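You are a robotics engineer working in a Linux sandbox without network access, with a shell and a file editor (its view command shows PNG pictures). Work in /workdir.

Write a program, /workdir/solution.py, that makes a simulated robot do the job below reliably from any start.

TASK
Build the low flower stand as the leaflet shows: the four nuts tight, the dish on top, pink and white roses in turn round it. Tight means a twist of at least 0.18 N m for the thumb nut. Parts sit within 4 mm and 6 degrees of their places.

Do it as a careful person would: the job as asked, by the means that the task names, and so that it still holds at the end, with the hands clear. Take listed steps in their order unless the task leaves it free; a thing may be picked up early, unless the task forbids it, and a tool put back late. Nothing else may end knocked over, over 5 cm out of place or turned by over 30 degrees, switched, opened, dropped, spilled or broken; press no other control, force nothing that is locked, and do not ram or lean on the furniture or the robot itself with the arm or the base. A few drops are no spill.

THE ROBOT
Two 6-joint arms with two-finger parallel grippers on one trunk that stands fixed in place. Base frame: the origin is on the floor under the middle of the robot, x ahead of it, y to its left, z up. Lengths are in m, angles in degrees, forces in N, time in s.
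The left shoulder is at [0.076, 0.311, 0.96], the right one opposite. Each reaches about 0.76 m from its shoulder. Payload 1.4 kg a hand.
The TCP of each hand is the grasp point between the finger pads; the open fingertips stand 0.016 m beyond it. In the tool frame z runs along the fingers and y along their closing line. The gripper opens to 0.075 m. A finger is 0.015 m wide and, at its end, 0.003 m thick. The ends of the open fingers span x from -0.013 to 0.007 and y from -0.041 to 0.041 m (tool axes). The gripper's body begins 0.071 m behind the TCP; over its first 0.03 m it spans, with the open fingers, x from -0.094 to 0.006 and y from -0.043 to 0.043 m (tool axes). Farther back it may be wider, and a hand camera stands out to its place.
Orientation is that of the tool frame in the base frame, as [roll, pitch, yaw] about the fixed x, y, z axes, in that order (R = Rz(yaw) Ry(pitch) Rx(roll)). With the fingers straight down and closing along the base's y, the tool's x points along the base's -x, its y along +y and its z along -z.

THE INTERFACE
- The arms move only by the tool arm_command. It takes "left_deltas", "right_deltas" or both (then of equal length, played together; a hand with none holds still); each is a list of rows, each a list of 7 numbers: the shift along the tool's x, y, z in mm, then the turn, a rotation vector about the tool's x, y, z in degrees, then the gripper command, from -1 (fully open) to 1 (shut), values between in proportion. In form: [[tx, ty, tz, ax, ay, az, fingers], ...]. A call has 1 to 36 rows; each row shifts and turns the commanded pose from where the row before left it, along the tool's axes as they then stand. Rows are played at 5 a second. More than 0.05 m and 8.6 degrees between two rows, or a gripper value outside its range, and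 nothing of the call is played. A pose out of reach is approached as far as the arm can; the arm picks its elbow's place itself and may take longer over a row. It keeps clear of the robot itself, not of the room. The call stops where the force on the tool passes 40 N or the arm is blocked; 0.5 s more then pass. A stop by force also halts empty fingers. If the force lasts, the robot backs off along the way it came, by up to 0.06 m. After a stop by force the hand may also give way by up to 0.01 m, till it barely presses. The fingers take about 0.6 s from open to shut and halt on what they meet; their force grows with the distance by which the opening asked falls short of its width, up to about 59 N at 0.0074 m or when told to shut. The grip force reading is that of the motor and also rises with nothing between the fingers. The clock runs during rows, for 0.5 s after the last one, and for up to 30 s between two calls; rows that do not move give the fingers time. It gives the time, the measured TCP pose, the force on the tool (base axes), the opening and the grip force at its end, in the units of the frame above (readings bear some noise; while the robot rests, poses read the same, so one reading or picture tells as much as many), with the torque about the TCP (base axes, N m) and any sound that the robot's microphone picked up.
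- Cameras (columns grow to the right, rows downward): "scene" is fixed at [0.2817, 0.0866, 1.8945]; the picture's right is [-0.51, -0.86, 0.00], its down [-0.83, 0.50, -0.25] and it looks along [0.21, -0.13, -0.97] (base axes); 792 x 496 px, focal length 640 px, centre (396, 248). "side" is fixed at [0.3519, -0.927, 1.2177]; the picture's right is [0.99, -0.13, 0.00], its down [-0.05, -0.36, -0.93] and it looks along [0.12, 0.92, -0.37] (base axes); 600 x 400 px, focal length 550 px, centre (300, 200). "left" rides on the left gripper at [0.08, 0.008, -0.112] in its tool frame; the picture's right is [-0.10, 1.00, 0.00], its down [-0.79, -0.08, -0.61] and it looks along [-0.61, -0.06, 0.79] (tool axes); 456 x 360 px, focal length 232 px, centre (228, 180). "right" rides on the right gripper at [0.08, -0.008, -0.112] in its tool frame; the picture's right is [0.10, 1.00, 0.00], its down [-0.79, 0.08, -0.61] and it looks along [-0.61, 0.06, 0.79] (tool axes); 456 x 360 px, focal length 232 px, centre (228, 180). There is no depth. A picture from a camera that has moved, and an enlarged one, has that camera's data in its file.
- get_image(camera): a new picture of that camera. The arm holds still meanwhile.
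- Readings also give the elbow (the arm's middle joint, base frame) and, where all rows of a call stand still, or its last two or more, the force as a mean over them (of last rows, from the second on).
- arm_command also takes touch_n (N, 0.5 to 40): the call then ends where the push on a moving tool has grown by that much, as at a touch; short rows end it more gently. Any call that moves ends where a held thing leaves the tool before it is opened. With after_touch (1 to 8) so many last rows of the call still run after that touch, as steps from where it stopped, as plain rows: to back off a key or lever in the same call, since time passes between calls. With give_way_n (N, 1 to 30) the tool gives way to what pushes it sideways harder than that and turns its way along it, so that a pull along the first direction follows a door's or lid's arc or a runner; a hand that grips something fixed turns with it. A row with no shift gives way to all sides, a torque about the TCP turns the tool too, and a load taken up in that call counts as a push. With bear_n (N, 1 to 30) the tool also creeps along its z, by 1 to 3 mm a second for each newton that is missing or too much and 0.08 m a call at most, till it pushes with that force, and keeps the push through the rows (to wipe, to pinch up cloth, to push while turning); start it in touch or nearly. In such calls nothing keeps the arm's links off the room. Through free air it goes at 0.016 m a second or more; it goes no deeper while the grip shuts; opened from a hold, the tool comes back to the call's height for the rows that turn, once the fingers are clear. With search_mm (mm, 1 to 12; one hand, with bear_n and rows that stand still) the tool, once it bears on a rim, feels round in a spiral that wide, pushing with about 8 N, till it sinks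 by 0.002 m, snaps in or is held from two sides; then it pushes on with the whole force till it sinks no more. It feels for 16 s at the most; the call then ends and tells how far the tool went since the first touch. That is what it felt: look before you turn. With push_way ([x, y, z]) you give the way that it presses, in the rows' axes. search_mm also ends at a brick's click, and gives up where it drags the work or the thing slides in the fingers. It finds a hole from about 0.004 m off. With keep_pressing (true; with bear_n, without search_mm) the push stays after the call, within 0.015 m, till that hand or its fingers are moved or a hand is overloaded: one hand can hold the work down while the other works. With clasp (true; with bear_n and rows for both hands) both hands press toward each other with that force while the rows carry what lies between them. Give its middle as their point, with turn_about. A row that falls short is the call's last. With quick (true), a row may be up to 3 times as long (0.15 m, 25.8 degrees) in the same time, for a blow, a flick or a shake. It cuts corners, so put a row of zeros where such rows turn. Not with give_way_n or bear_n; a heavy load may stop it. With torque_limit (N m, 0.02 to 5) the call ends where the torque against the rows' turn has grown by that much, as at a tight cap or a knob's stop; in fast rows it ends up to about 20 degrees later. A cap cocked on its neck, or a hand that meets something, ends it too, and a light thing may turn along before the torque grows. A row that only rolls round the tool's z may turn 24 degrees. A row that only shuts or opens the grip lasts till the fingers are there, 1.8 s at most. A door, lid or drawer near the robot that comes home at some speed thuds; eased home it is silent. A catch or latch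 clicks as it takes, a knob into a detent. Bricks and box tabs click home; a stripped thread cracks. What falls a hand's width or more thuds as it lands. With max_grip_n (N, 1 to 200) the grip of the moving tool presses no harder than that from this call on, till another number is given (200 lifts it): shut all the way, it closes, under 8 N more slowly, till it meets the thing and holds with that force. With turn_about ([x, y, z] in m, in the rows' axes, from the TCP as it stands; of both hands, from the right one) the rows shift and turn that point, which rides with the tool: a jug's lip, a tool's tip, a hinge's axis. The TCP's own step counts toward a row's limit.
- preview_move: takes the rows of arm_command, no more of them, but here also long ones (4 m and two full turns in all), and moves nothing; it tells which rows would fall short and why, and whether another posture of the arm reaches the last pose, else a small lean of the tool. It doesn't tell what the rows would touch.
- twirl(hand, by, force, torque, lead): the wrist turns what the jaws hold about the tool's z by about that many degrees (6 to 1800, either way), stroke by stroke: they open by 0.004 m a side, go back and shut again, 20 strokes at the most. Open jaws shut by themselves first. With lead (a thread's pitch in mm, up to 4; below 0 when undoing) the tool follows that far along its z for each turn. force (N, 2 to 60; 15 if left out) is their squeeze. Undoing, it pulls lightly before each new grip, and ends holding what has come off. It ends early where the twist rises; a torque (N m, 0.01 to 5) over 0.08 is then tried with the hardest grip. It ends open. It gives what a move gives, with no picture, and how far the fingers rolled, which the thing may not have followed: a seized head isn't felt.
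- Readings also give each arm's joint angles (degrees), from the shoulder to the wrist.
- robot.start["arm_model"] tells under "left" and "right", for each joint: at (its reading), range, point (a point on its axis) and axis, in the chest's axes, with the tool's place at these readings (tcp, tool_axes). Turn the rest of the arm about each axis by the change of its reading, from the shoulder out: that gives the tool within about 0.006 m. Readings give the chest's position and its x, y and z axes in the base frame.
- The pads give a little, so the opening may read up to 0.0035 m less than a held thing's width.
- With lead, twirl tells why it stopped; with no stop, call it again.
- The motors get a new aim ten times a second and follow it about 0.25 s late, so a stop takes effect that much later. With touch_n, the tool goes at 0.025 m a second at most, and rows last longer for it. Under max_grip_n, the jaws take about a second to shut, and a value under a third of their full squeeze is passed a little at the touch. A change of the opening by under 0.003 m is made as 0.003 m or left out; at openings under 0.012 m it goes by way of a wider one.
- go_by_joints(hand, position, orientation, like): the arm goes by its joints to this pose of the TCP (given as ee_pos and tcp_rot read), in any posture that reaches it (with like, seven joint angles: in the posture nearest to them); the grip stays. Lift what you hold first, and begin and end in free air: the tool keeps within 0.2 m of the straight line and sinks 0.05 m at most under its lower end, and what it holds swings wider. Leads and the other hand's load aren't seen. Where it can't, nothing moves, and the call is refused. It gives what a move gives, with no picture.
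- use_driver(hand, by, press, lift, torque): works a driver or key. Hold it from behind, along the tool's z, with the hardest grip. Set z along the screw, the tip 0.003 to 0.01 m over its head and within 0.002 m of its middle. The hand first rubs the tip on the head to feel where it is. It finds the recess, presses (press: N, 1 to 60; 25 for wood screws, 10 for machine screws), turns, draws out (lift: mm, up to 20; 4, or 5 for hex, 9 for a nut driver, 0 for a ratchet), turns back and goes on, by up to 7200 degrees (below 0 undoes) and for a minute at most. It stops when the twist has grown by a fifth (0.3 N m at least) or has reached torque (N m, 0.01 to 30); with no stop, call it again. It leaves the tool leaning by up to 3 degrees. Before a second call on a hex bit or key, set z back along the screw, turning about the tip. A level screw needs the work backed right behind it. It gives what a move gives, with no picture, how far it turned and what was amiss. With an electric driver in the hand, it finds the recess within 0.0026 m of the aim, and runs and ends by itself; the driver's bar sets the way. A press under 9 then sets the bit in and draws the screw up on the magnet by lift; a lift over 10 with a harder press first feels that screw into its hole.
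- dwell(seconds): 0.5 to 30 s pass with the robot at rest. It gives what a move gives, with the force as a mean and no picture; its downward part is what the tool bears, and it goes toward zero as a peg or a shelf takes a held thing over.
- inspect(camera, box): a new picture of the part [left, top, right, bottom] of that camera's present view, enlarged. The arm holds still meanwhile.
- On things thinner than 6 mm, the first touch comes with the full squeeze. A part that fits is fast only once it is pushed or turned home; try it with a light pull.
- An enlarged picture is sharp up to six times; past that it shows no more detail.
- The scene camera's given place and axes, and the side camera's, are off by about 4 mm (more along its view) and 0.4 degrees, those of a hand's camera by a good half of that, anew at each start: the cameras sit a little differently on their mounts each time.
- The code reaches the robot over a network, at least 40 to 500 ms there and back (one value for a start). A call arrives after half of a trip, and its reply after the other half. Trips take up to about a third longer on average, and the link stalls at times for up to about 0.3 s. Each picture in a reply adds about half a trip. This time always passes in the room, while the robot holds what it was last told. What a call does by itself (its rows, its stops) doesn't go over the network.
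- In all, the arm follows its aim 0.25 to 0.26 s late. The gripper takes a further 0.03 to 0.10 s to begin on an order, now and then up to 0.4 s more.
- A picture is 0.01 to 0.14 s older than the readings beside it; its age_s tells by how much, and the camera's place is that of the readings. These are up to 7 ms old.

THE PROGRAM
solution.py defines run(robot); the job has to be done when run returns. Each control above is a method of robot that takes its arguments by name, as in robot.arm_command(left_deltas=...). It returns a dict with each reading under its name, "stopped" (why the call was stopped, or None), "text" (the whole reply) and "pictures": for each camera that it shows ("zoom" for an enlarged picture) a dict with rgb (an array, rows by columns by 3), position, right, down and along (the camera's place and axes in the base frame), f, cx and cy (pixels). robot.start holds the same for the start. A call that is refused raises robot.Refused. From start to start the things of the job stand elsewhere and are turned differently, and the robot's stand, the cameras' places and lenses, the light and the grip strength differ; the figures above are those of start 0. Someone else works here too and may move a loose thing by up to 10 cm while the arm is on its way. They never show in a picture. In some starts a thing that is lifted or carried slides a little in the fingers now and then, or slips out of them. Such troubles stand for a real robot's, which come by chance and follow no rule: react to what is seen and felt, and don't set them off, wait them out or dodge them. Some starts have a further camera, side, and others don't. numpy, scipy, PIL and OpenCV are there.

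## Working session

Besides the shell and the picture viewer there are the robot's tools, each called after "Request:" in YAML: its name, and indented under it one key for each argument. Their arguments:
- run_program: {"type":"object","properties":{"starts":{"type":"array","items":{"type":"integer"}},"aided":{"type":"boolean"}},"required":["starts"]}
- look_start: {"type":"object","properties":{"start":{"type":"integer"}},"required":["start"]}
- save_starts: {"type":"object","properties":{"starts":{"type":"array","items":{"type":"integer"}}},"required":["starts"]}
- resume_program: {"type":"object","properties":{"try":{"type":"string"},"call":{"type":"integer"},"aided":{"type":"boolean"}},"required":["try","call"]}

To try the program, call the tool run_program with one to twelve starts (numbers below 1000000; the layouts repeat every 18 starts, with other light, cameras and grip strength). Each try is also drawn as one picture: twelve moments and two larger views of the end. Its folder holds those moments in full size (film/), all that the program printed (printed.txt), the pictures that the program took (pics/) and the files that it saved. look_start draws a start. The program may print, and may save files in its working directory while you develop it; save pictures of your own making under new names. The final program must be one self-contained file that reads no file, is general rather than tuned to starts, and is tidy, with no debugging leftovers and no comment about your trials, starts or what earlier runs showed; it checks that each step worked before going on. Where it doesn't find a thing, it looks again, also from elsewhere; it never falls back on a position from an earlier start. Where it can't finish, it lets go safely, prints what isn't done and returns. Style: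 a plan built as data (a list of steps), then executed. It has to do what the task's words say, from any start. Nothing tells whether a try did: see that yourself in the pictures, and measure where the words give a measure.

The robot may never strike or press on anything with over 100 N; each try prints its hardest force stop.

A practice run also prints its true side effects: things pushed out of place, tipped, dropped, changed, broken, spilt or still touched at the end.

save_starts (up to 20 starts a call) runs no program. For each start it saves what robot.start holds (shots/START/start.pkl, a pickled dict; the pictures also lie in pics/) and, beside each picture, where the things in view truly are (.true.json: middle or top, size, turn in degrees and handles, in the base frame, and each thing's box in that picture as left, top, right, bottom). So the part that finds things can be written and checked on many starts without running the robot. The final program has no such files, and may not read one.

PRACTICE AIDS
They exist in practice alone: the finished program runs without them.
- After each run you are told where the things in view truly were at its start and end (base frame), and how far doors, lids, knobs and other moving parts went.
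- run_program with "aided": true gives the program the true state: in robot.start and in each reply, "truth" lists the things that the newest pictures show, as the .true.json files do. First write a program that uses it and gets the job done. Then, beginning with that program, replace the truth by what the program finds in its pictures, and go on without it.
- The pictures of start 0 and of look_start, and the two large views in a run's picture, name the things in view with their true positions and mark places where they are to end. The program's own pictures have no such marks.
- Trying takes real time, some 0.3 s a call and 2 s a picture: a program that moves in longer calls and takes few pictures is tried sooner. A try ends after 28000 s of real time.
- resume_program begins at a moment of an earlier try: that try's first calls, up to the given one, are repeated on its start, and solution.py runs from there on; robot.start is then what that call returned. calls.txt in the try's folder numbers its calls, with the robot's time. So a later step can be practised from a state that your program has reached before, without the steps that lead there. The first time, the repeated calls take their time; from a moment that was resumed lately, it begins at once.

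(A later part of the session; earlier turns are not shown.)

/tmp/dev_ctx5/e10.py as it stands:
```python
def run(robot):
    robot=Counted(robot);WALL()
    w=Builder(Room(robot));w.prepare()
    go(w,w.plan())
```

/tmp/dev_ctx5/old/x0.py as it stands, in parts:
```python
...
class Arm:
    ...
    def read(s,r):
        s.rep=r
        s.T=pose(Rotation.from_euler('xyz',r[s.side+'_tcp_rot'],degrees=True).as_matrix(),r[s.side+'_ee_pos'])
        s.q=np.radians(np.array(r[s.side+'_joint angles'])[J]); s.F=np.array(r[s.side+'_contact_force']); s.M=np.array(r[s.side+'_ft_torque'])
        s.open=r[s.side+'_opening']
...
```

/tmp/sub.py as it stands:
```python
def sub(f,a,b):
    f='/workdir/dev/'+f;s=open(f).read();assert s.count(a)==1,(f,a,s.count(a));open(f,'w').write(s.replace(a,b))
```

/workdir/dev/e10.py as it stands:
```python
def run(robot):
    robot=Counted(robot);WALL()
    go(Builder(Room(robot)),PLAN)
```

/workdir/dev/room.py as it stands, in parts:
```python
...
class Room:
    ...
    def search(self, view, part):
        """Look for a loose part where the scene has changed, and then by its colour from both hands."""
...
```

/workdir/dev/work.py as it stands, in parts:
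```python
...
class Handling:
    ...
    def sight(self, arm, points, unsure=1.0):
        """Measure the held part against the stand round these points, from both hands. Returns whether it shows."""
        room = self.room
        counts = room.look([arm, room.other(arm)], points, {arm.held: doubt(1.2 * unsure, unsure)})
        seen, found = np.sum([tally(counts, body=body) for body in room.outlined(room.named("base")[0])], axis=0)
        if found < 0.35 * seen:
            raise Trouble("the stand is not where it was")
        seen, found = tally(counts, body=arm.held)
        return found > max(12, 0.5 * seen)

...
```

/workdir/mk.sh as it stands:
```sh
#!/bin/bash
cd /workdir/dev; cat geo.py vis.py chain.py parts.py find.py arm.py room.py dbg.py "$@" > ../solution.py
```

```bash
cd /workdir/runs; grep -h -m3 "look.*'nut'" 027_*/log.txt | head -3 | cut -c1-200; python - <<'EOF'
import re,glob,collections,numpy as np
R=collections.defaultdict(list)
for f in glob.glob('02[567]_*/log.txt'):
    L=open(f).read().split('\n')
    for l,n in zip(L,L[1:]):
        m=re.search(r"\('(\w+)', \[(.*?)\], array",l)
        if m and (' hover' in n or ' sits' in n) and l.count('array')==1:
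            c=np.array(eval('['+m.group(2)+']')).sum(0);R[m.group(1),'sits' in n].append((round(float(c[1]/max(c[0],1)),2),int(c[1])))
for k,v in R.items(): print(k,len(v),sorted(v)[:8],'median',sorted(v)[len(v)//2],'min found',sorted(x[1] for x in v)[:5])
EOF
```

```text
('post', False) 104 [(0.56, 83), (0.75, 113), (0.8, 119), (0.8, 120), (0.8, 123), (0.82, 122), (0.82, 123), (0.82, 126)] median (0.89, 135) min found [83, 102, 103, 106, 106]
('post', True) 45 [(0.83, 70), (0.84, 72), (0.86, 82), (0.88, 81), (0.89, 76), (0.89, 79), (0.89, 79), (0.89, 80)] median (0.96, 67) min found [65, 67, 70, 72, 73]
('plate', False) 19 [(0.9, 297), (0.9, 362), (0.91, 237), (0.92, 262), (0.92, 267), (0.92, 514), (0.92, 520), (0.92, 532)] median (0.93, 519) min found [237, 262, 267, 297, 362]
('plate', True) 10 [(0.88, 478), (0.89, 368), (0.91, 448), (0.93, 495), (0.94, 292), (0.95, 301), (0.95, 396), (0.95, 522)] median (0.95, 301) min found [292, 301, 350, 368, 396]
('nut', False) 83 [(0.61, 60), (0.65, 52), (0.66, 56), (0.67, 56), (0.68, 57), (0.7, 64), (0.7, 67), (0.7, 67)] median (0.79, 80) min found [51, 52, 54, 54, 56]
('nut', True) 34 [(0.63, 68), (0.66, 63), (0.69, 58), (0.7, 67), (0.72, 63), (0.72, 69), (0.72, 70), (0.73, 74)] median (0.78, 96) min found [58, 58, 63, 63, 67]
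('dish', False) 15 [(0.57, 139), (0.59, 141), (0.59, 146), (0.6, 144), (0.61, 144), (0.61, 145), (0.61, 146), (0.62, 149)] median (0.62, 149) min found [139, 141, 144, 144, 145]
('dish', True) 8 [(0.56, 258), (0.74, 346), (0.76, 344), (0.76, 344), (0.76, 350), (0.77, 355), (0.78, 362), (0.78, 366)] median (0.76, 350) min found [258, 344, 344, 346, 350]
('rose', False) 53 [(0.27, 26), (0.29, 32), (0.3, 31), (0.3, 32), (0.32, 36), (0.33, 34), (0.39, 40), (0.48, 48)] median (0.72, 60) min found [26, 31, 32, 32, 34]
('rose', True) 25 [(0.57, 27), (0.57, 27), (0.59, 27), (0.59, 35), (0.59, 36), (0.6, 38), (0.63, 38), (0.65, 30)] median (0.67, 33) min found [27, 27, 27, 30, 31]
```

```bash
cd /workdir; python - <<'EOF'
exec(open('/tmp/sub.py').read())
sub('work.py','return found > max(12, 0.5 * seen)','return found > max(12, 0.45 * seen)')
EOF
./mk.sh work.py e10.py; python -c "import ast;ast.parse(open('/workdir/solution.py').read())"; df -h /workdir | tail -1; du -sh runs
```

```text
/dev/vda        252G  5.5G   76G   7% /
4.0G	runs
```

Request:
run_program:
  starts: [41,42,43,44,45,46,47,48,49,50,51,52]

```text
start 41: the program ran to its end; ended at 2453 s after 1270 calls; force stops 0; side effects: none; picture: runs/030_start41/film.png
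truly, at the start (base frame, m): gilt post middle [0.689, 0.189, 0.84], turned -90.0 degrees; gilt post middle [0.635, 0.188, 0.84], turned -90.0 degrees; gilt post middle [0.581, 0.188, 0.84], turned -90.0 degrees; gilt post middle [0.527, 0.187, 0.84], turned -90.0 degrees; gilt top plate middle [0.694, 0.347, 0.751], turned -77.0 degrees; flower dish middle [0.711, -0.245, 0.792], turned -102.0 degrees; pink silk rose middle [0.518, -0.159, 0.776], turned -108.0 degrees; white silk rose middle [0.461, -0.141, 0.776], turned -108.0 degrees; pink silk rose middle [0.5, -0.216, 0.776], turned -108.0 degrees; white silk rose middle [0.443, -0.198, 0.776], turned -108.0 degrees; pink silk rose middle [0.482, -0.273, 0.776], turned -108.0 degrees; white silk rose middle [0.425, -0.255, 0.776], turned -108.0 degrees; pink silk rose middle [0.464, -0.33, 0.776], turned -108.0 degrees; white silk rose middle [0.406, -0.312, 0.776], turned -108.0 degrees; thumb nut middle [0.404, 0.195, 0.751], turned -113.0 degrees; thumb nut middle [0.478, 0.38, 0.751], turned -85.0 degrees
truly, at the end (base frame, m): gilt post middle [0.524, -0.066, 0.836], turned -92.0 degrees; gilt post middle [0.524, 0.066, 0.836], turned -92.0 degrees; gilt post middle [0.656, -0.066, 0.836], turned -91.0 degrees; gilt post middle [0.656, 0.066, 0.836], turned -92.0 degrees; gilt top plate middle [0.59, -0.001, 0.925], turned -90.0 degrees; flower dish middle [0.59, -0.001, 0.969], turned -92.0 degrees; pink silk rose middle [0.644, 0.02, 0.979], turned -144.0 degrees; white silk rose middle [0.613, 0.051, 0.979], turned -47.0 degrees; pink silk rose middle [0.611, -0.055, 0.979], turned -151.0 degrees; white silk rose middle [0.567, -0.054, 0.979], turned -46.0 degrees; pink silk rose middle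 [0.536, -0.022, 0.979], turned -151.0 degrees; white silk rose middle [0.644, -0.024, 0.979], turned -129.0 degrees; pink silk rose middle [0.57, 0.053, 0.979], turned -68.0 degrees; white silk rose middle [0.538, 0.023, 0.979], turned -115.0 degrees; thumb nut middle [0.656, -0.066, 0.928], turned -170.0 degrees; thumb nut middle [0.524, -0.066, 0.928], turned -103.0 degrees

start 42: the program ran to its end; ended at 2432 s after 1108 calls; force stops 0; side effects: none; picture: runs/030_start42/film.png
truly, at the start (base frame, m): gilt post middle [0.545, 0.179, 0.84], turned -82.0 degrees; gilt post middle [0.491, 0.172, 0.84], turned -82.0 degrees; gilt post middle [0.438, 0.164, 0.84], turned -82.0 degrees; gilt post middle [0.384, 0.157, 0.84], turned -82.0 degrees; gilt top plate middle [0.709, 0.259, 0.751], turned -86.0 degrees; flower dish middle [0.662, -0.231, 0.792], turned -94.0 degrees; pink silk rose middle [0.443, -0.151, 0.776], turned -74.0 degrees; white silk rose middle [0.385, -0.168, 0.776], turned -74.0 degrees; pink silk rose middle [0.459, -0.209, 0.776], turned -74.0 degrees; white silk rose middle [0.401, -0.225, 0.776], turned -74.0 degrees; pink silk rose middle [0.475, -0.267, 0.776], turned -74.0 degrees; white silk rose middle [0.418, -0.283, 0.776], turned -74.0 degrees; pink silk rose middle [0.492, -0.324, 0.776], turned -74.0 degrees; white silk rose middle [0.434, -0.341, 0.776], turned -74.0 degrees; thumb nut middle [0.426, 0.308, 0.751], turned -68.0 degrees; thumb nut middle [0.532, 0.375, 0.751], turned -59.0 degrees
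truly, at the end (base frame, m): gilt post middle [0.474, -0.066, 0.836], turned -93.0 degrees; gilt post middle [0.474, 0.066, 0.836], turned -92.0 degrees; gilt post middle [0.606, -0.066, 0.836], turned -92.0 degrees; gilt post middle [0.606, 0.066, 0.836], turned -2.0 degrees; gilt top plate middle [0.54, 0.0, 0.925], turned -89.0 degrees; flower dish middle [0.54, -0.001, 0.969], turned -88.0 degrees; pink silk rose middle [0.593, 0.023, 0.979], turned -141.0 degrees; white silk rose middle [0.561, 0.053, 0.979], turned -22.0 degrees; pink silk rose middle [0.516, 0.052, 0.979], turned -43.0 degrees; white silk rose middle [0.486, 0.02, 0.979], turned 53.0 degrees; pink silk rose middle [0.487, -0.025, 0.979], turned 32.0 degrees; white silk rose middle [0.519, -0.055, 0.979], turned -20.0 degrees; pink silk rose middle [0.564, -0.053, 0.979], turned 26.0 degrees; white silk rose middle [0.594, -0.021, 0.979], turned 39.0 degrees; thumb nut middle [0.474, 0.066, 0.928], turned -78.0 degrees; thumb nut middle [0.474, -0.066, 0.928], turned -68.0 degrees
Trouble: the nut is not where it was
Trouble: the nut is not where it was

start 43: the program ran to its end; ended at 1953 s after 946 calls; force stops 0; side effects: none; picture: runs/030_start43/film.png
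truly, at the start (base frame, m): gilt post middle [0.68, 0.14, 0.84], turned -101.0 degrees; gilt post middle [0.627, 0.15, 0.84], turned -101.0 degrees; gilt post middle [0.574, 0.16, 0.84], turned -101.0 degrees; gilt post middle [0.521, 0.17, 0.84], turned -101.0 degrees; gilt top plate middle [0.642, 0.337, 0.751], turned -102.0 degrees; flower dish middle [0.647, -0.213, 0.792], turned -88.0 degrees; pink silk rose middle [0.513, -0.196, 0.776], turned -101.0 degrees; white silk rose middle [0.454, -0.185, 0.776], turned -101.0 degrees; pink silk rose middle [0.501, -0.255, 0.776], turned -101.0 degrees; white silk rose middle [0.442, -0.244, 0.776], turned -101.0 degrees; pink silk rose middle [0.489, -0.314, 0.776], turned -101.0 degrees; white silk rose middle [0.43, -0.302, 0.776], turned -101.0 degrees; pink silk rose middle [0.477, -0.373, 0.776], turned -101.0 degrees; white silk rose middle [0.419, -0.361, 0.776], turned -101.0 degrees; thumb nut middle [0.396, 0.231, 0.751], turned -111.0 degrees; thumb nut middle [0.417, 0.356, 0.751], turned -59.0 degrees
truly, at the end (base frame, m): gilt post middle [0.474, -0.066, 0.836], turned -93.0 degrees; gilt post middle [0.474, 0.066, 0.836], turned -92.0 degrees; gilt post middle [0.606, -0.065, 0.836], turned -90.0 degrees; gilt post middle [0.606, 0.066, 0.836], turned -92.0 degrees; gilt top plate middle [0.54, 0.0, 0.925], turned -179.0 degrees; flower dish middle [0.539, -0.001, 0.969], turned -89.0 degrees; pink silk rose middle [0.593, 0.022, 0.979], turned -149.0 degrees; white silk rose middle [0.37, 0.012, 0.754], turned 165.0 degrees; pink silk rose middle [0.563, -0.053, 0.979], turned -141.0 degrees; white silk rose middle [0.439, -0.242, 0.776], turned -100.0 degrees; pink silk rose middle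 [0.486, -0.023, 0.979], turned -150.0 degrees; white silk rose middle [0.429, -0.301, 0.776], turned -100.0 degrees; pink silk rose middle [0.517, 0.053, 0.979], turned -76.0 degrees; white silk rose middle [0.418, -0.36, 0.776], turned -100.0 degrees; thumb nut middle [0.606, 0.066, 0.928], turned -126.0 degrees; thumb nut middle [0.474, 0.066, 0.928], turned -58.0 degrees
Trouble: the rose lies badly in the fingers
Trouble: a rose is nowhere to be seen
Trouble: a rose is nowhere to be seen
Trouble: a rose is nowhere to be seen
Trouble: a rose is nowhere to be seen
Trouble: a rose is nowhere to be seen
FAILED the white rose in hole 2

start 44: the program ran to its end; ended at 2213 s after 1027 calls; force stops 0; side effects: none; picture: runs/030_start44/film.png
truly, at the start (base frame, m): gilt post middle [0.62, 0.134, 0.84], turned -98.0 degrees; gilt post middle [0.567, 0.141, 0.84], turned -98.0 degrees; gilt post middle [0.513, 0.148, 0.84], turned -98.0 degrees; gilt post middle [0.46, 0.156, 0.84], turned -98.0 degrees; gilt top plate middle [0.649, 0.316, 0.751], turned -89.0 degrees; flower dish middle [0.635, -0.187, 0.792], turned -93.0 degrees; pink silk rose middle [0.508, -0.174, 0.776], turned -106.0 degrees; white silk rose middle [0.45, -0.157, 0.776], turned -106.0 degrees; pink silk rose middle [0.491, -0.232, 0.776], turned -106.0 degrees; white silk rose middle [0.434, -0.215, 0.776], turned -106.0 degrees; pink silk rose middle [0.474, -0.289, 0.776], turned -106.0 degrees; white silk rose middle [0.417, -0.273, 0.776], turned -106.0 degrees; pink silk rose middle [0.458, -0.347, 0.776], turned -106.0 degrees; white silk rose middle [0.4, -0.33, 0.776], turned -106.0 degrees; thumb nut middle [0.366, 0.313, 0.751], turned -83.0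 degrees; thumb nut middle [0.446, 0.32, 0.751], turned -118.0 degrees
truly, at the end (base frame, m): gilt post middle [0.474, -0.066, 0.836], turned -93.0 degrees; gilt post middle [0.474, 0.066, 0.836], turned -90.0 degrees; gilt post middle [0.606, -0.066, 0.836], turned -91.0 degrees; gilt post middle [0.606, 0.066, 0.836], turned -91.0 degrees; gilt top plate middle [0.54, 0.0, 0.925], turned -90.0 degrees; flower dish middle [0.539, 0.0, 0.969], turned -90.0 degrees; pink silk rose middle [0.593, 0.022, 0.979], turned -148.0 degrees; white silk rose middle [0.562, 0.053, 0.979], turned -90.0 degrees; pink silk rose middle [0.56, -0.053, 0.979], turned -135.0 degrees; white silk rose middle [0.592, -0.022, 0.979], turned -120.0 degrees; pink silk rose middle [0.485, -0.022, 0.979], turned -143.0 degrees; white silk rose middle [0.516, -0.053, 0.979], turned 166.0 degrees; pink silk rose middle [0.517, 0.053, 0.979], turned -69.0 degrees; white silk rose middle [0.485, 0.022, 0.979], turned -113.0 degrees; thumb nut middle [0.606, 0.066, 0.928], turned -133.0 degrees; thumb nut middle [0.475, 0.066, 0.928], turned -104.0 degrees

start 45: the program ran to its end; ended at 2048 s after 1088 calls; force stops 0; side effects: none; picture: runs/030_start45/film.png
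truly, at the start (base frame, m): gilt post middle [0.615, 0.141, 0.84], turned -88.0 degrees; gilt post middle [0.561, 0.139, 0.84], turned -88.0 degrees; gilt post middle [0.507, 0.136, 0.84], turned -88.0 degrees; gilt post middle [0.453, 0.134, 0.84], turned -88.0 degrees; gilt top plate middle [0.669, 0.277, 0.751], turned -93.0 degrees; flower dish middle [0.638, -0.238, 0.792], turned -74.0 degrees; pink silk rose middle [0.443, -0.156, 0.776], turned -84.0 degrees; white silk rose middle [0.383, -0.163, 0.776], turned -84.0 degrees; pink silk rose middle [0.449, -0.216, 0.776], turned -84.0 degrees; white silk rose middle [0.39, -0.222, 0.776], turned -84.0 degrees; pink silk rose middle [0.456, -0.275, 0.776], turned -84.0 degrees; white silk rose middle [0.396, -0.282, 0.776], turned -84.0 degrees; pink silk rose middle [0.462, -0.335, 0.776], turned -84.0 degrees; white silk rose middle [0.403, -0.342, 0.776], turned -84.0 degrees; thumb nut middle [0.413, 0.228, 0.751], turned -111.0 degrees; thumb nut middle [0.374, 0.376, 0.751], turned -106.0 degrees
truly, at the end (base frame, m): gilt post middle [0.474, -0.066, 0.836], turned -93.0 degrees; gilt post middle [0.474, 0.066, 0.836], turned -92.0 degrees; gilt post middle [0.606, -0.065, 0.836], turned -90.0 degrees; gilt post middle [0.606, 0.066, 0.836], turned -92.0 degrees; gilt top plate middle [0.539, 0.0, 0.925], turned -90.0 degrees; flower dish middle [0.539, 0.0, 0.969], turned -90.0 degrees; pink silk rose middle [0.593, 0.021, 0.979], turned -149.0 degrees; white silk rose middle [0.562, 0.052, 0.979], turned -24.0 degrees; pink silk rose middle [0.486, -0.022, 0.979], turned -8.0 degrees; white silk rose middle [0.517, -0.054, 0.979], turned -36.0 degrees; pink silk rose middle [0.516, 0.053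, 0.979], turned -76.0 degrees; white silk rose middle [0.486, 0.022, 0.979], turned 59.0 degrees; pink silk rose middle [0.561, -0.054, 0.979], turned 53.0 degrees; white silk rose middle [0.593, -0.023, 0.979], turned 39.0 degrees; thumb nut middle [0.474, 0.066, 0.928], turned -7.0 degrees; thumb nut middle [0.606, 0.066, 0.928], turned -156.0 degrees
Trouble: the nut is not where it was
Trouble: the nut has slipped out of the fingers
Trouble: the dish is not seen in the fingers

start 46: the program ran to its end; ended at 2344 s after 1161 calls; force stops 0; side effects: none; picture: runs/030_start46/film.png
truly, at the start (base frame, m): gilt post middle [0.599, 0.153, 0.84], turned -91.0 degrees; gilt post middle [0.545, 0.155, 0.84], turned -91.0 degrees; gilt post middle [0.491, 0.156, 0.84], turned -91.0 degrees; gilt post middle [0.437, 0.157, 0.84], turned -91.0 degrees; gilt top plate middle [0.693, 0.354, 0.751], turned -90.0 degrees; flower dish middle [0.636, -0.25, 0.792], turned -92.0 degrees; pink silk rose middle [0.512, -0.15, 0.776], turned -89.0 degrees; white silk rose middle [0.452, -0.151, 0.776], turned -89.0 degrees; pink silk rose middle [0.513, -0.21, 0.776], turned -89.0 degrees; white silk rose middle [0.453, -0.211, 0.776], turned -89.0 degrees; pink silk rose middle [0.514, -0.27, 0.776], turned -89.0 degrees; white silk rose middle [0.454, -0.271, 0.776], turned -89.0 degrees; pink silk rose middle [0.515, -0.33, 0.776], turned -89.0 degrees; white silk rose middle [0.455, -0.331, 0.776], turned -89.0 degrees; thumb nut middle [0.55, 0.225, 0.751], turned -90.0 degrees; thumb nut middle [0.508, 0.398, 0.751], turned -126.0 degrees
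truly, at the end (base frame, m): gilt post middle [0.474, 0.065, 0.836], turned -91.0 degrees; gilt post middle [0.474, -0.066, 0.836], turned -93.0 degrees; gilt post middle [0.606, 0.066, 0.836], turned -91.0 degrees; gilt post middle [0.606, -0.066, 0.836], turned -91.0 degrees; gilt top plate middle [0.54, 0.0, 0.925], turned -89.0 degrees; flower dish middle [0.539, -0.001, 0.969], turned -88.0 degrees; pink silk rose middle [0.592, 0.023, 0.979], turned -145.0 degrees; white silk rose middle [0.56, 0.053, 0.979], turned -74.0 degrees; pink silk rose middle [0.563, -0.054, 0.979], turned -20.0 degrees; white silk rose middle [0.594, -0.021, 0.979], turned 9.0 degrees; pink silk rose middle [0.516, 0.052, 0.979], turned -67.0 degrees; white silk rose middle [0.485, 0.02, 0.979], turned 53.0 degrees; pink silk rose middle [0.486, -0.025, 0.979], turned -13.0 degrees; white silk rose middle [0.519, -0.055, 0.979], turned -33.0 degrees; thumb nut middle [0.474, 0.065, 0.928], turned 20.0 degrees; thumb nut middle [0.474, -0.066, 0.928], turned -138.0 degrees
Trouble: the post does not come to rest over its place
Trouble: the nut has slipped out of the fingers
Trouble: the nut has slipped out of the fingers

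start 47: the program ran to its end; ended at 700 s after 372 calls; force stops 0; side effects: none; picture: runs/030_start47/film.png
truly, at the start (base frame, m): gilt post middle [0.554, 0.175, 0.84], turned -76.0 degrees; gilt post middle [0.501, 0.162, 0.84], turned -76.0 degrees; gilt post middle [0.449, 0.149, 0.84], turned -76.0 degrees; gilt post middle [0.396, 0.136, 0.84], turned -76.0 degrees; gilt top plate middle [0.687, 0.334, 0.751], turned -106.0 degrees; flower dish middle [0.638, -0.204, 0.792], turned -96.0 degrees; pink silk rose middle [0.471, -0.183, 0.776], turned -82.0 degrees; white silk rose middle [0.412, -0.191, 0.776], turned -82.0 degrees; pink silk rose middle [0.479, -0.243, 0.776], turned -82.0 degrees; white silk rose middle [0.419, -0.251, 0.776], turned -82.0 degrees; pink silk rose middle [0.487, -0.302, 0.776], turned -82.0 degrees; white silk rose middle [0.427, -0.31, 0.776], turned -82.0 degrees; pink silk rose middle [0.495, -0.362, 0.776], turned -82.0 degrees; white silk rose middle [0.435, -0.37, 0.776], turned -82.0 degrees; thumb nut middle [0.47, 0.254, 0.751], turned -111.0 degrees; thumb nut middle [0.399, 0.347, 0.751], turned -87.0 degrees
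truly, at the end (base frame, m): gilt post middle [0.474, -0.066, 0.836], turned -90.0 degrees; gilt post middle [0.474, 0.066, 0.836], turned -90.0 degrees; gilt post middle [0.606, -0.066, 0.836], turned -90.0 degrees; gilt post middle [0.606, 0.066, 0.836], turned -90.0 degrees; gilt top plate middle [0.539, 0.0, 0.925], turned 180.0 degrees; flower dish middle [0.638, -0.204, 0.792], turned -96.0 degrees; pink silk rose middle [0.471, -0.183, 0.776], turned -82.0 degrees; white silk rose middle [0.412, -0.191, 0.776], turned -82.0 degrees; pink silk rose middle [0.479, -0.243, 0.776], turned -82.0 degrees; white silk rose middle [0.419, -0.251, 0.776], turned -82.0 degrees; pink silk rose middle [0.487, -0.302, 0.776], turned -82.0 degrees; white silk rose middle [0.427, -0.31, 0.776], turned -82.0 degrees; pink silk rose middle [0.495, -0.362, 0.776], turned -82.0 degrees; white silk rose middle [0.435, -0.37, 0.776], turned -82.0 degrees; thumb nut middle [0.463, 0.345, 0.752], turned -170.0 degrees; thumb nut middle [0.341, 0.361, 0.751], turned -76.0 degrees
Trouble: the nut is not where it was
Trouble: the nut is not where it was
Trouble: the nut is not where it was
Trouble: the nut is not where it was
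Trouble: the nut has slipped out of the fingers
Trouble: the nut is not where it was
FAILED nut 1

start 48: the program ran to its end; ended at 2021 s after 1032 calls; force stops 0; side effects: none; picture: runs/030_start48/film.png
truly, at the start (base frame, m): gilt post middle [0.633, 0.186, 0.84], turned -91.0 degrees; gilt post middle [0.579, 0.187, 0.84], turned -91.0 degrees; gilt post middle [0.525, 0.188, 0.84], turned -91.0 degrees; gilt post middle [0.471, 0.189, 0.84], turned -91.0 degrees; gilt top plate middle [0.64, 0.335, 0.751], turned -95.0 degrees; flower dish middle [0.634, -0.228, 0.792], turned -86.0 degrees; pink silk rose middle [0.479, -0.163, 0.776], turned -101.0 degrees; white silk rose middle [0.42, -0.151, 0.776], turned -101.0 degrees; pink silk rose middle [0.468, -0.222, 0.776], turned -101.0 degrees; white silk rose middle [0.409, -0.21, 0.776], turned -101.0 degrees; pink silk rose middle [0.456, -0.281, 0.776], turned -101.0 degrees; white silk rose middle [0.397, -0.269, 0.776], turned -101.0 degrees; pink silk rose middle [0.445, -0.34, 0.776], turned -101.0 degrees; white silk rose middle [0.386, -0.328, 0.776], turned -101.0 degrees; thumb nut middle [0.399, 0.328, 0.751], turned -120.0 degrees; thumb nut middle [0.462, 0.369, 0.751], turned -92.0 degrees
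truly, at the end (base frame, m): gilt post middle [0.474, -0.066, 0.836], turned -92.0 degrees; gilt post middle [0.474, 0.066, 0.836], turned -90.0 degrees; gilt post middle [0.606, -0.066, 0.836], turned -91.0 degrees; gilt post middle [0.606, 0.066, 0.836], turned -92.0 degrees; gilt top plate middle [0.54, 0.0, 0.925], turned -90.0 degrees; flower dish middle [0.539, 0.0, 0.969], turned -89.0 degrees; pink silk rose middle [0.593, 0.023, 0.979], turned -149.0 degrees; white silk rose middle [0.562, 0.053, 0.979], turned -67.0 degrees; pink silk rose middle [0.562, -0.053, 0.979], turned -125.0 degrees; white silk rose middle [0.593, -0.021, 0.979], turned 15.0 degrees; pink silk rose middle [0.486, -0.024, 0.979], turned -150.0 degrees; white silk rose middle [0.518, -0.054, 0.979], turned 159.0 degrees; pink silk rose middle [0.517, 0.054, 0.979], turned -75.0 degrees; white silk rose middle [0.485, 0.021, 0.979], turned 45.0 degrees; thumb nut middle [0.606, 0.066, 0.928], turned -132.0 degrees; thumb nut middle [0.475, 0.066, 0.928], turned -81.0 degrees

start 49: the program ran to its end; ended at 987 s after 493 calls; force stops 0; side effects: none; picture: runs/030_start49/film.png
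truly, at the start (base frame, m): gilt post middle [0.636, 0.161, 0.84], turned -99.0 degrees; gilt post middle [0.583, 0.17, 0.84], turned -99.0 degrees; gilt post middle [0.529, 0.179, 0.84], turned -99.0 degrees; gilt post middle [0.476, 0.188, 0.84], turned -99.0 degrees; gilt top plate middle [0.639, 0.336, 0.751], turned -89.0 degrees; flower dish middle [0.624, -0.233, 0.792], turned -101.0 degrees; pink silk rose middle [0.473, -0.154, 0.776], turned -100.0 degrees; white silk rose middle [0.414, -0.143, 0.776], turned -100.0 degrees; pink silk rose middle [0.463, -0.213, 0.776], turned -100.0 degrees; white silk rose middle [0.404, -0.202, 0.776], turned -100.0 degrees; pink silk rose middle [0.452, -0.272, 0.776], turned -100.0 degrees; white silk rose middle [0.393, -0.261, 0.776], turned -100.0 degrees; pink silk rose middle [0.442, -0.331, 0.776], turned -100.0 degrees; white silk rose middle [0.383, -0.321, 0.776], turned -100.0 degrees; thumb nut middle [0.371, 0.261, 0.751], turned -122.0 degrees; thumb nut middle [0.494, 0.408, 0.751], turned -102.0 degrees
truly, at the end (base frame, m): gilt post middle [0.474, 0.066, 0.836], turned -90.0 degrees; gilt post middle [0.474, -0.066, 0.836], turned -90.0 degrees; gilt post middle [0.606, 0.066, 0.836], turned -93.0 degrees; gilt post middle [0.606, -0.066, 0.836], turned -92.0 degrees; gilt top plate middle [0.539, 0.001, 0.925], turned -90.0 degrees; flower dish middle [0.624, -0.233, 0.792], turned -101.0 degrees; pink silk rose middle [0.473, -0.154, 0.776], turned -100.0 degrees; white silk rose middle [0.414, -0.143, 0.776], turned -100.0 degrees; pink silk rose middle [0.463, -0.213, 0.776], turned -100.0 degrees; white silk rose middle [0.404, -0.202, 0.776], turned -100.0 degrees; pink silk rose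 middle [0.452, -0.272, 0.776], turned -100.0 degrees; white silk rose middle [0.393, -0.261, 0.776], turned -100.0 degrees; pink silk rose middle [0.442, -0.331, 0.776], turned -100.0 degrees; white silk rose middle [0.383, -0.321, 0.776], turned -100.0 degrees; thumb nut middle [0.606, -0.066, 0.928], turned -113.0 degrees; thumb nut middle [0.606, 0.066, 0.928], turned -36.0 degrees
Trouble: the nut is not where it was
Trouble: the nut is not where it was
Trouble: the nut is not where it was
Trouble: the nut is not where it was
Trouble: the nut is not where it was
Trouble: the nut is not where it was
FAILED nut 3

start 50: the program ran to its end; ended at 1476 s after 692 calls; force stops 0; side effects: none; picture: runs/030_start50/film.png
truly, at the start (base frame, m): gilt post middle [0.527, 0.225, 0.84], turned -49.0 degrees; gilt post middle [0.487, 0.189, 0.84], turned -49.0 degrees; gilt post middle [0.446, 0.153, 0.84], turned -49.0 degrees; gilt post middle [0.405, 0.118, 0.84], turned -49.0 degrees; gilt top plate middle [0.436, 0.355, 0.751], turned -56.0 degrees; flower dish middle [0.727, -0.112, 0.792], turned -20.0 degrees; pink silk rose middle [0.528, -0.166, 0.776], turned -35.0 degrees; white silk rose middle [0.494, -0.215, 0.776], turned -35.0 degrees; pink silk rose middle [0.577, -0.2, 0.776], turned -35.0 degrees; white silk rose middle [0.543, -0.249, 0.776], turned -35.0 degrees; pink silk rose middle [0.627, -0.234, 0.776], turned -35.0 degrees; white silk rose middle [0.593, -0.283, 0.776], turned -35.0 degrees; pink silk rose middle [0.676, -0.268, 0.776], turned -35.0 degrees; white silk rose middle [0.642, -0.317, 0.776], turned -35.0 degrees; thumb nut middle [0.32, 0.114, 0.751], turned -40.0 degrees; thumb nut middle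 [0.252, 0.178, 0.751], turned -35.0 degrees
truly, at the end (base frame, m): gilt post middle [0.43, 0.028, 0.836], turned -135.0 degrees; gilt post middle [0.616, 0.028, 0.836], turned -47.0 degrees; gilt post middle [0.523, -0.065, 0.836], turned -138.0 degrees; gilt post middle [0.523, 0.122, 0.836], turned -48.0 degrees; gilt top plate middle [0.523, 0.028, 0.925], turned -134.0 degrees; flower dish middle [0.727, -0.112, 0.792], turned -20.0 degrees; pink silk rose middle [0.528, -0.166, 0.776], turned -35.0 degrees; white silk rose middle [0.494, -0.215, 0.776], turned -35.0 degrees; pink silk rose middle [0.577, -0.2, 0.776], turned -35.0 degrees; white silk rose middle [0.543, -0.249, 0.776], turned -35.0 degrees; pink silk rose middle [0.627, -0.234, 0.776], turned -35.0 degrees; white silk rose middle [0.593, -0.283, 0.776], turned -35.0 degrees; pink silk rose middle [0.676, -0.268, 0.776], turned -35.0 degrees; white silk rose middle [0.642, -0.317, 0.776], turned -35.0 degrees; thumb nut middle [0.523, -0.065, 0.928], turned -39.0 degrees; thumb nut middle [0.524, 0.122, 0.928], turned 64.0 degrees
Trouble: the post is not seen in the fingers
Trouble: the nut is not where it was
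Trouble: the nut is not where it was
Trouble: the nut is not where it was
Trouble: the nut is not where it was
Trouble: the nut is not where it was
Trouble: the nut is not where it was
Trouble: the nut is not where it was
Trouble: the nut is not where it was
FAILED nut 4

start 51: the program ran to its end; ended at 2031 s after 1009 calls; force stops 0; side effects: none; picture: runs/030_start51/film.png
truly, at the start (base frame, m): gilt post middle [0.571, 0.155, 0.84], turned -86.0 degrees; gilt post middle [0.517, 0.151, 0.84], turned -86.0 degrees; gilt post middle [0.464, 0.147, 0.84], turned -86.0 degrees; gilt post middle [0.41, 0.143, 0.84], turned -86.0 degrees; gilt top plate middle [0.64, 0.329, 0.751], turned -79.0 degrees; flower dish middle [0.647, -0.246, 0.792], turned -93.0 degrees; pink silk rose middle [0.473, -0.131, 0.776], turned -83.0 degrees; white silk rose middle [0.413, -0.138, 0.776], turned -83.0 degrees; pink silk rose middle [0.48, -0.19, 0.776], turned -83.0 degrees; white silk rose middle [0.42, -0.197, 0.776], turned -83.0 degrees; pink silk rose middle [0.487, -0.25, 0.776], turned -83.0 degrees; white silk rose middle [0.428, -0.257, 0.776], turned -83.0 degrees; pink silk rose middle [0.494, -0.309, 0.776], turned -83.0 degrees; white silk rose middle [0.435, -0.317, 0.776], turned -83.0 degrees; thumb nut middle [0.363, 0.22, 0.751], turned -123.0 degrees; thumb nut middle [0.485, 0.395, 0.751], turned -58.0 degrees
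truly, at the end (base frame, m): gilt post middle [0.473, -0.066, 0.836], turned -93.0 degrees; gilt post middle [0.474, 0.066, 0.836], turned -91.0 degrees; gilt post middle [0.605, -0.066, 0.836], turned -90.0 degrees; gilt post middle [0.606, 0.066, 0.836], turned -92.0 degrees; gilt top plate middle [0.54, -0.001, 0.925], turned -90.0 degrees; flower dish middle [0.539, -0.001, 0.969], turned -90.0 degrees; pink silk rose middle [0.593, 0.021, 0.979], turned -158.0 degrees; white silk rose middle [0.562, 0.052, 0.979], turned -38.0 degrees; pink silk rose middle [0.562, -0.054, 0.979], turned 8.0 degrees; white silk rose middle [0.593, -0.023, 0.979], turned 30.0 degrees; pink silk rose middle [0.516, 0.052, 0.979], turned -67.0 degrees; white silk rose middle [0.486, 0.021, 0.979], turned 51.0 degrees; pink silk rose middle [0.486, -0.023, 0.979], turned -8.0 degrees; white silk rose middle [0.518, -0.055, 0.979], turned -37.0 degrees; thumb nut middle [0.606, 0.066, 0.928], turned -160.0 degrees; thumb nut middle [0.473, -0.066, 0.928], turned -73.0 degrees

start 52: the program ran to its end; ended at 2350 s after 1041 calls; force stops 0; side effects: none; picture: runs/030_start52/film.png
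truly, at the start (base frame, m): gilt post middle [0.701, 0.221, 0.84], turned -85.0 degrees; gilt post middle [0.647, 0.216, 0.84], turned -85.0 degrees; gilt post middle [0.594, 0.211, 0.84], turned -85.0 degrees; gilt post middle [0.54, 0.206, 0.84], turned -85.0 degrees; gilt top plate middle [0.648, 0.366, 0.751], turned -102.0 degrees; flower dish middle [0.65, -0.13, 0.792], turned -89.0 degrees; pink silk rose middle [0.495, -0.113, 0.776], turned -110.0 degrees; white silk rose middle [0.438, -0.092, 0.776], turned -110.0 degrees; pink silk rose middle [0.474, -0.169, 0.776], turned -110.0 degrees; white silk rose middle [0.417, -0.148, 0.776], turned -110.0 degrees; pink silk rose middle [0.453, -0.225, 0.776], turned -110.0 degrees; white silk rose middle [0.397, -0.204, 0.776], turned -110.0 degrees; pink silk rose middle [0.432, -0.281, 0.776], turned -110.0 degrees; white silk rose middle [0.376, -0.26, 0.776], turned -110.0 degrees; thumb nut middle [0.394, 0.371, 0.751], turned -127.0 degrees; thumb nut middle [0.458, 0.405, 0.751], turned -60.0 degrees
truly, at the end (base frame, m): gilt post middle [0.474, -0.016, 0.836], turned -93.0 degrees; gilt post middle [0.474, 0.116, 0.836], turned -92.0 degrees; gilt post middle [0.605, -0.016, 0.836], turned -90.0 degrees; gilt post middle [0.606, 0.116, 0.836], turned -92.0 degrees; gilt top plate middle [0.54, 0.05, 0.925], turned -179.0 degrees; flower dish middle [0.539, 0.05, 0.969], turned -89.0 degrees; pink silk rose middle [0.593, 0.072, 0.979], turned -164.0 degrees; white silk rose middle [0.561, 0.103, 0.979], turned -106.0 degrees; pink silk rose middle [0.562, -0.003, 0.979], turned -148.0 degrees; white silk rose middle [0.517, -0.003, 0.979], turned -51.0 degrees; pink silk rose middle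 [0.486, 0.028, 0.979], turned -143.0 degrees; white silk rose middle [0.592, 0.028, 0.979], turned -121.0 degrees; pink silk rose middle [0.517, 0.104, 0.979], turned -165.0 degrees; white silk rose middle [0.486, 0.072, 0.979], turned -113.0 degrees; thumb nut middle [0.606, 0.116, 0.928], turned -159.0 degrees; thumb nut middle [0.474, -0.016, 0.928], turned -66.0 degrees
```

```bash
cd /workdir; ls runs | tail -15; wc -l dev/*.py solution.py; cat mk.sh
```

```text
029_start50
029_start51
029_start52
030_start41
030_start42
030_start43
030_start44
030_start45
030_start46
030_start47
030_start48
030_start49
030_start50
030_start51
030_start52
   215 dev/arm.py
    79 dev/chain.py
    94 dev/dbg.py
    58 dev/dims.py
    13 dev/e1.py
     3 dev/e10.py
    20 dev/e11.py
    37 dev/e12.py
    40 dev/e2.py
    31 dev/e3.py
    33 dev/e4.py
     9 dev/e5.py
    44 dev/e6.py
    29 dev/e7.py
    32 dev/e8.py
     6 dev/e9.py
    75 dev/find.py
    91 dev/geo.py
    72 dev/off.py
   101 dev/parts.py
   497 dev/room.py
   350 dev/vis.py
   643 dev/work.py
   233 dev/work_old.py
  2148 solution.py
  4953 total
#!/bin/bash
cd /workdir/dev; cat geo.py vis.py chain.py parts.py find.py arm.py room.py dbg.py "$@" > ../solution.py
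```

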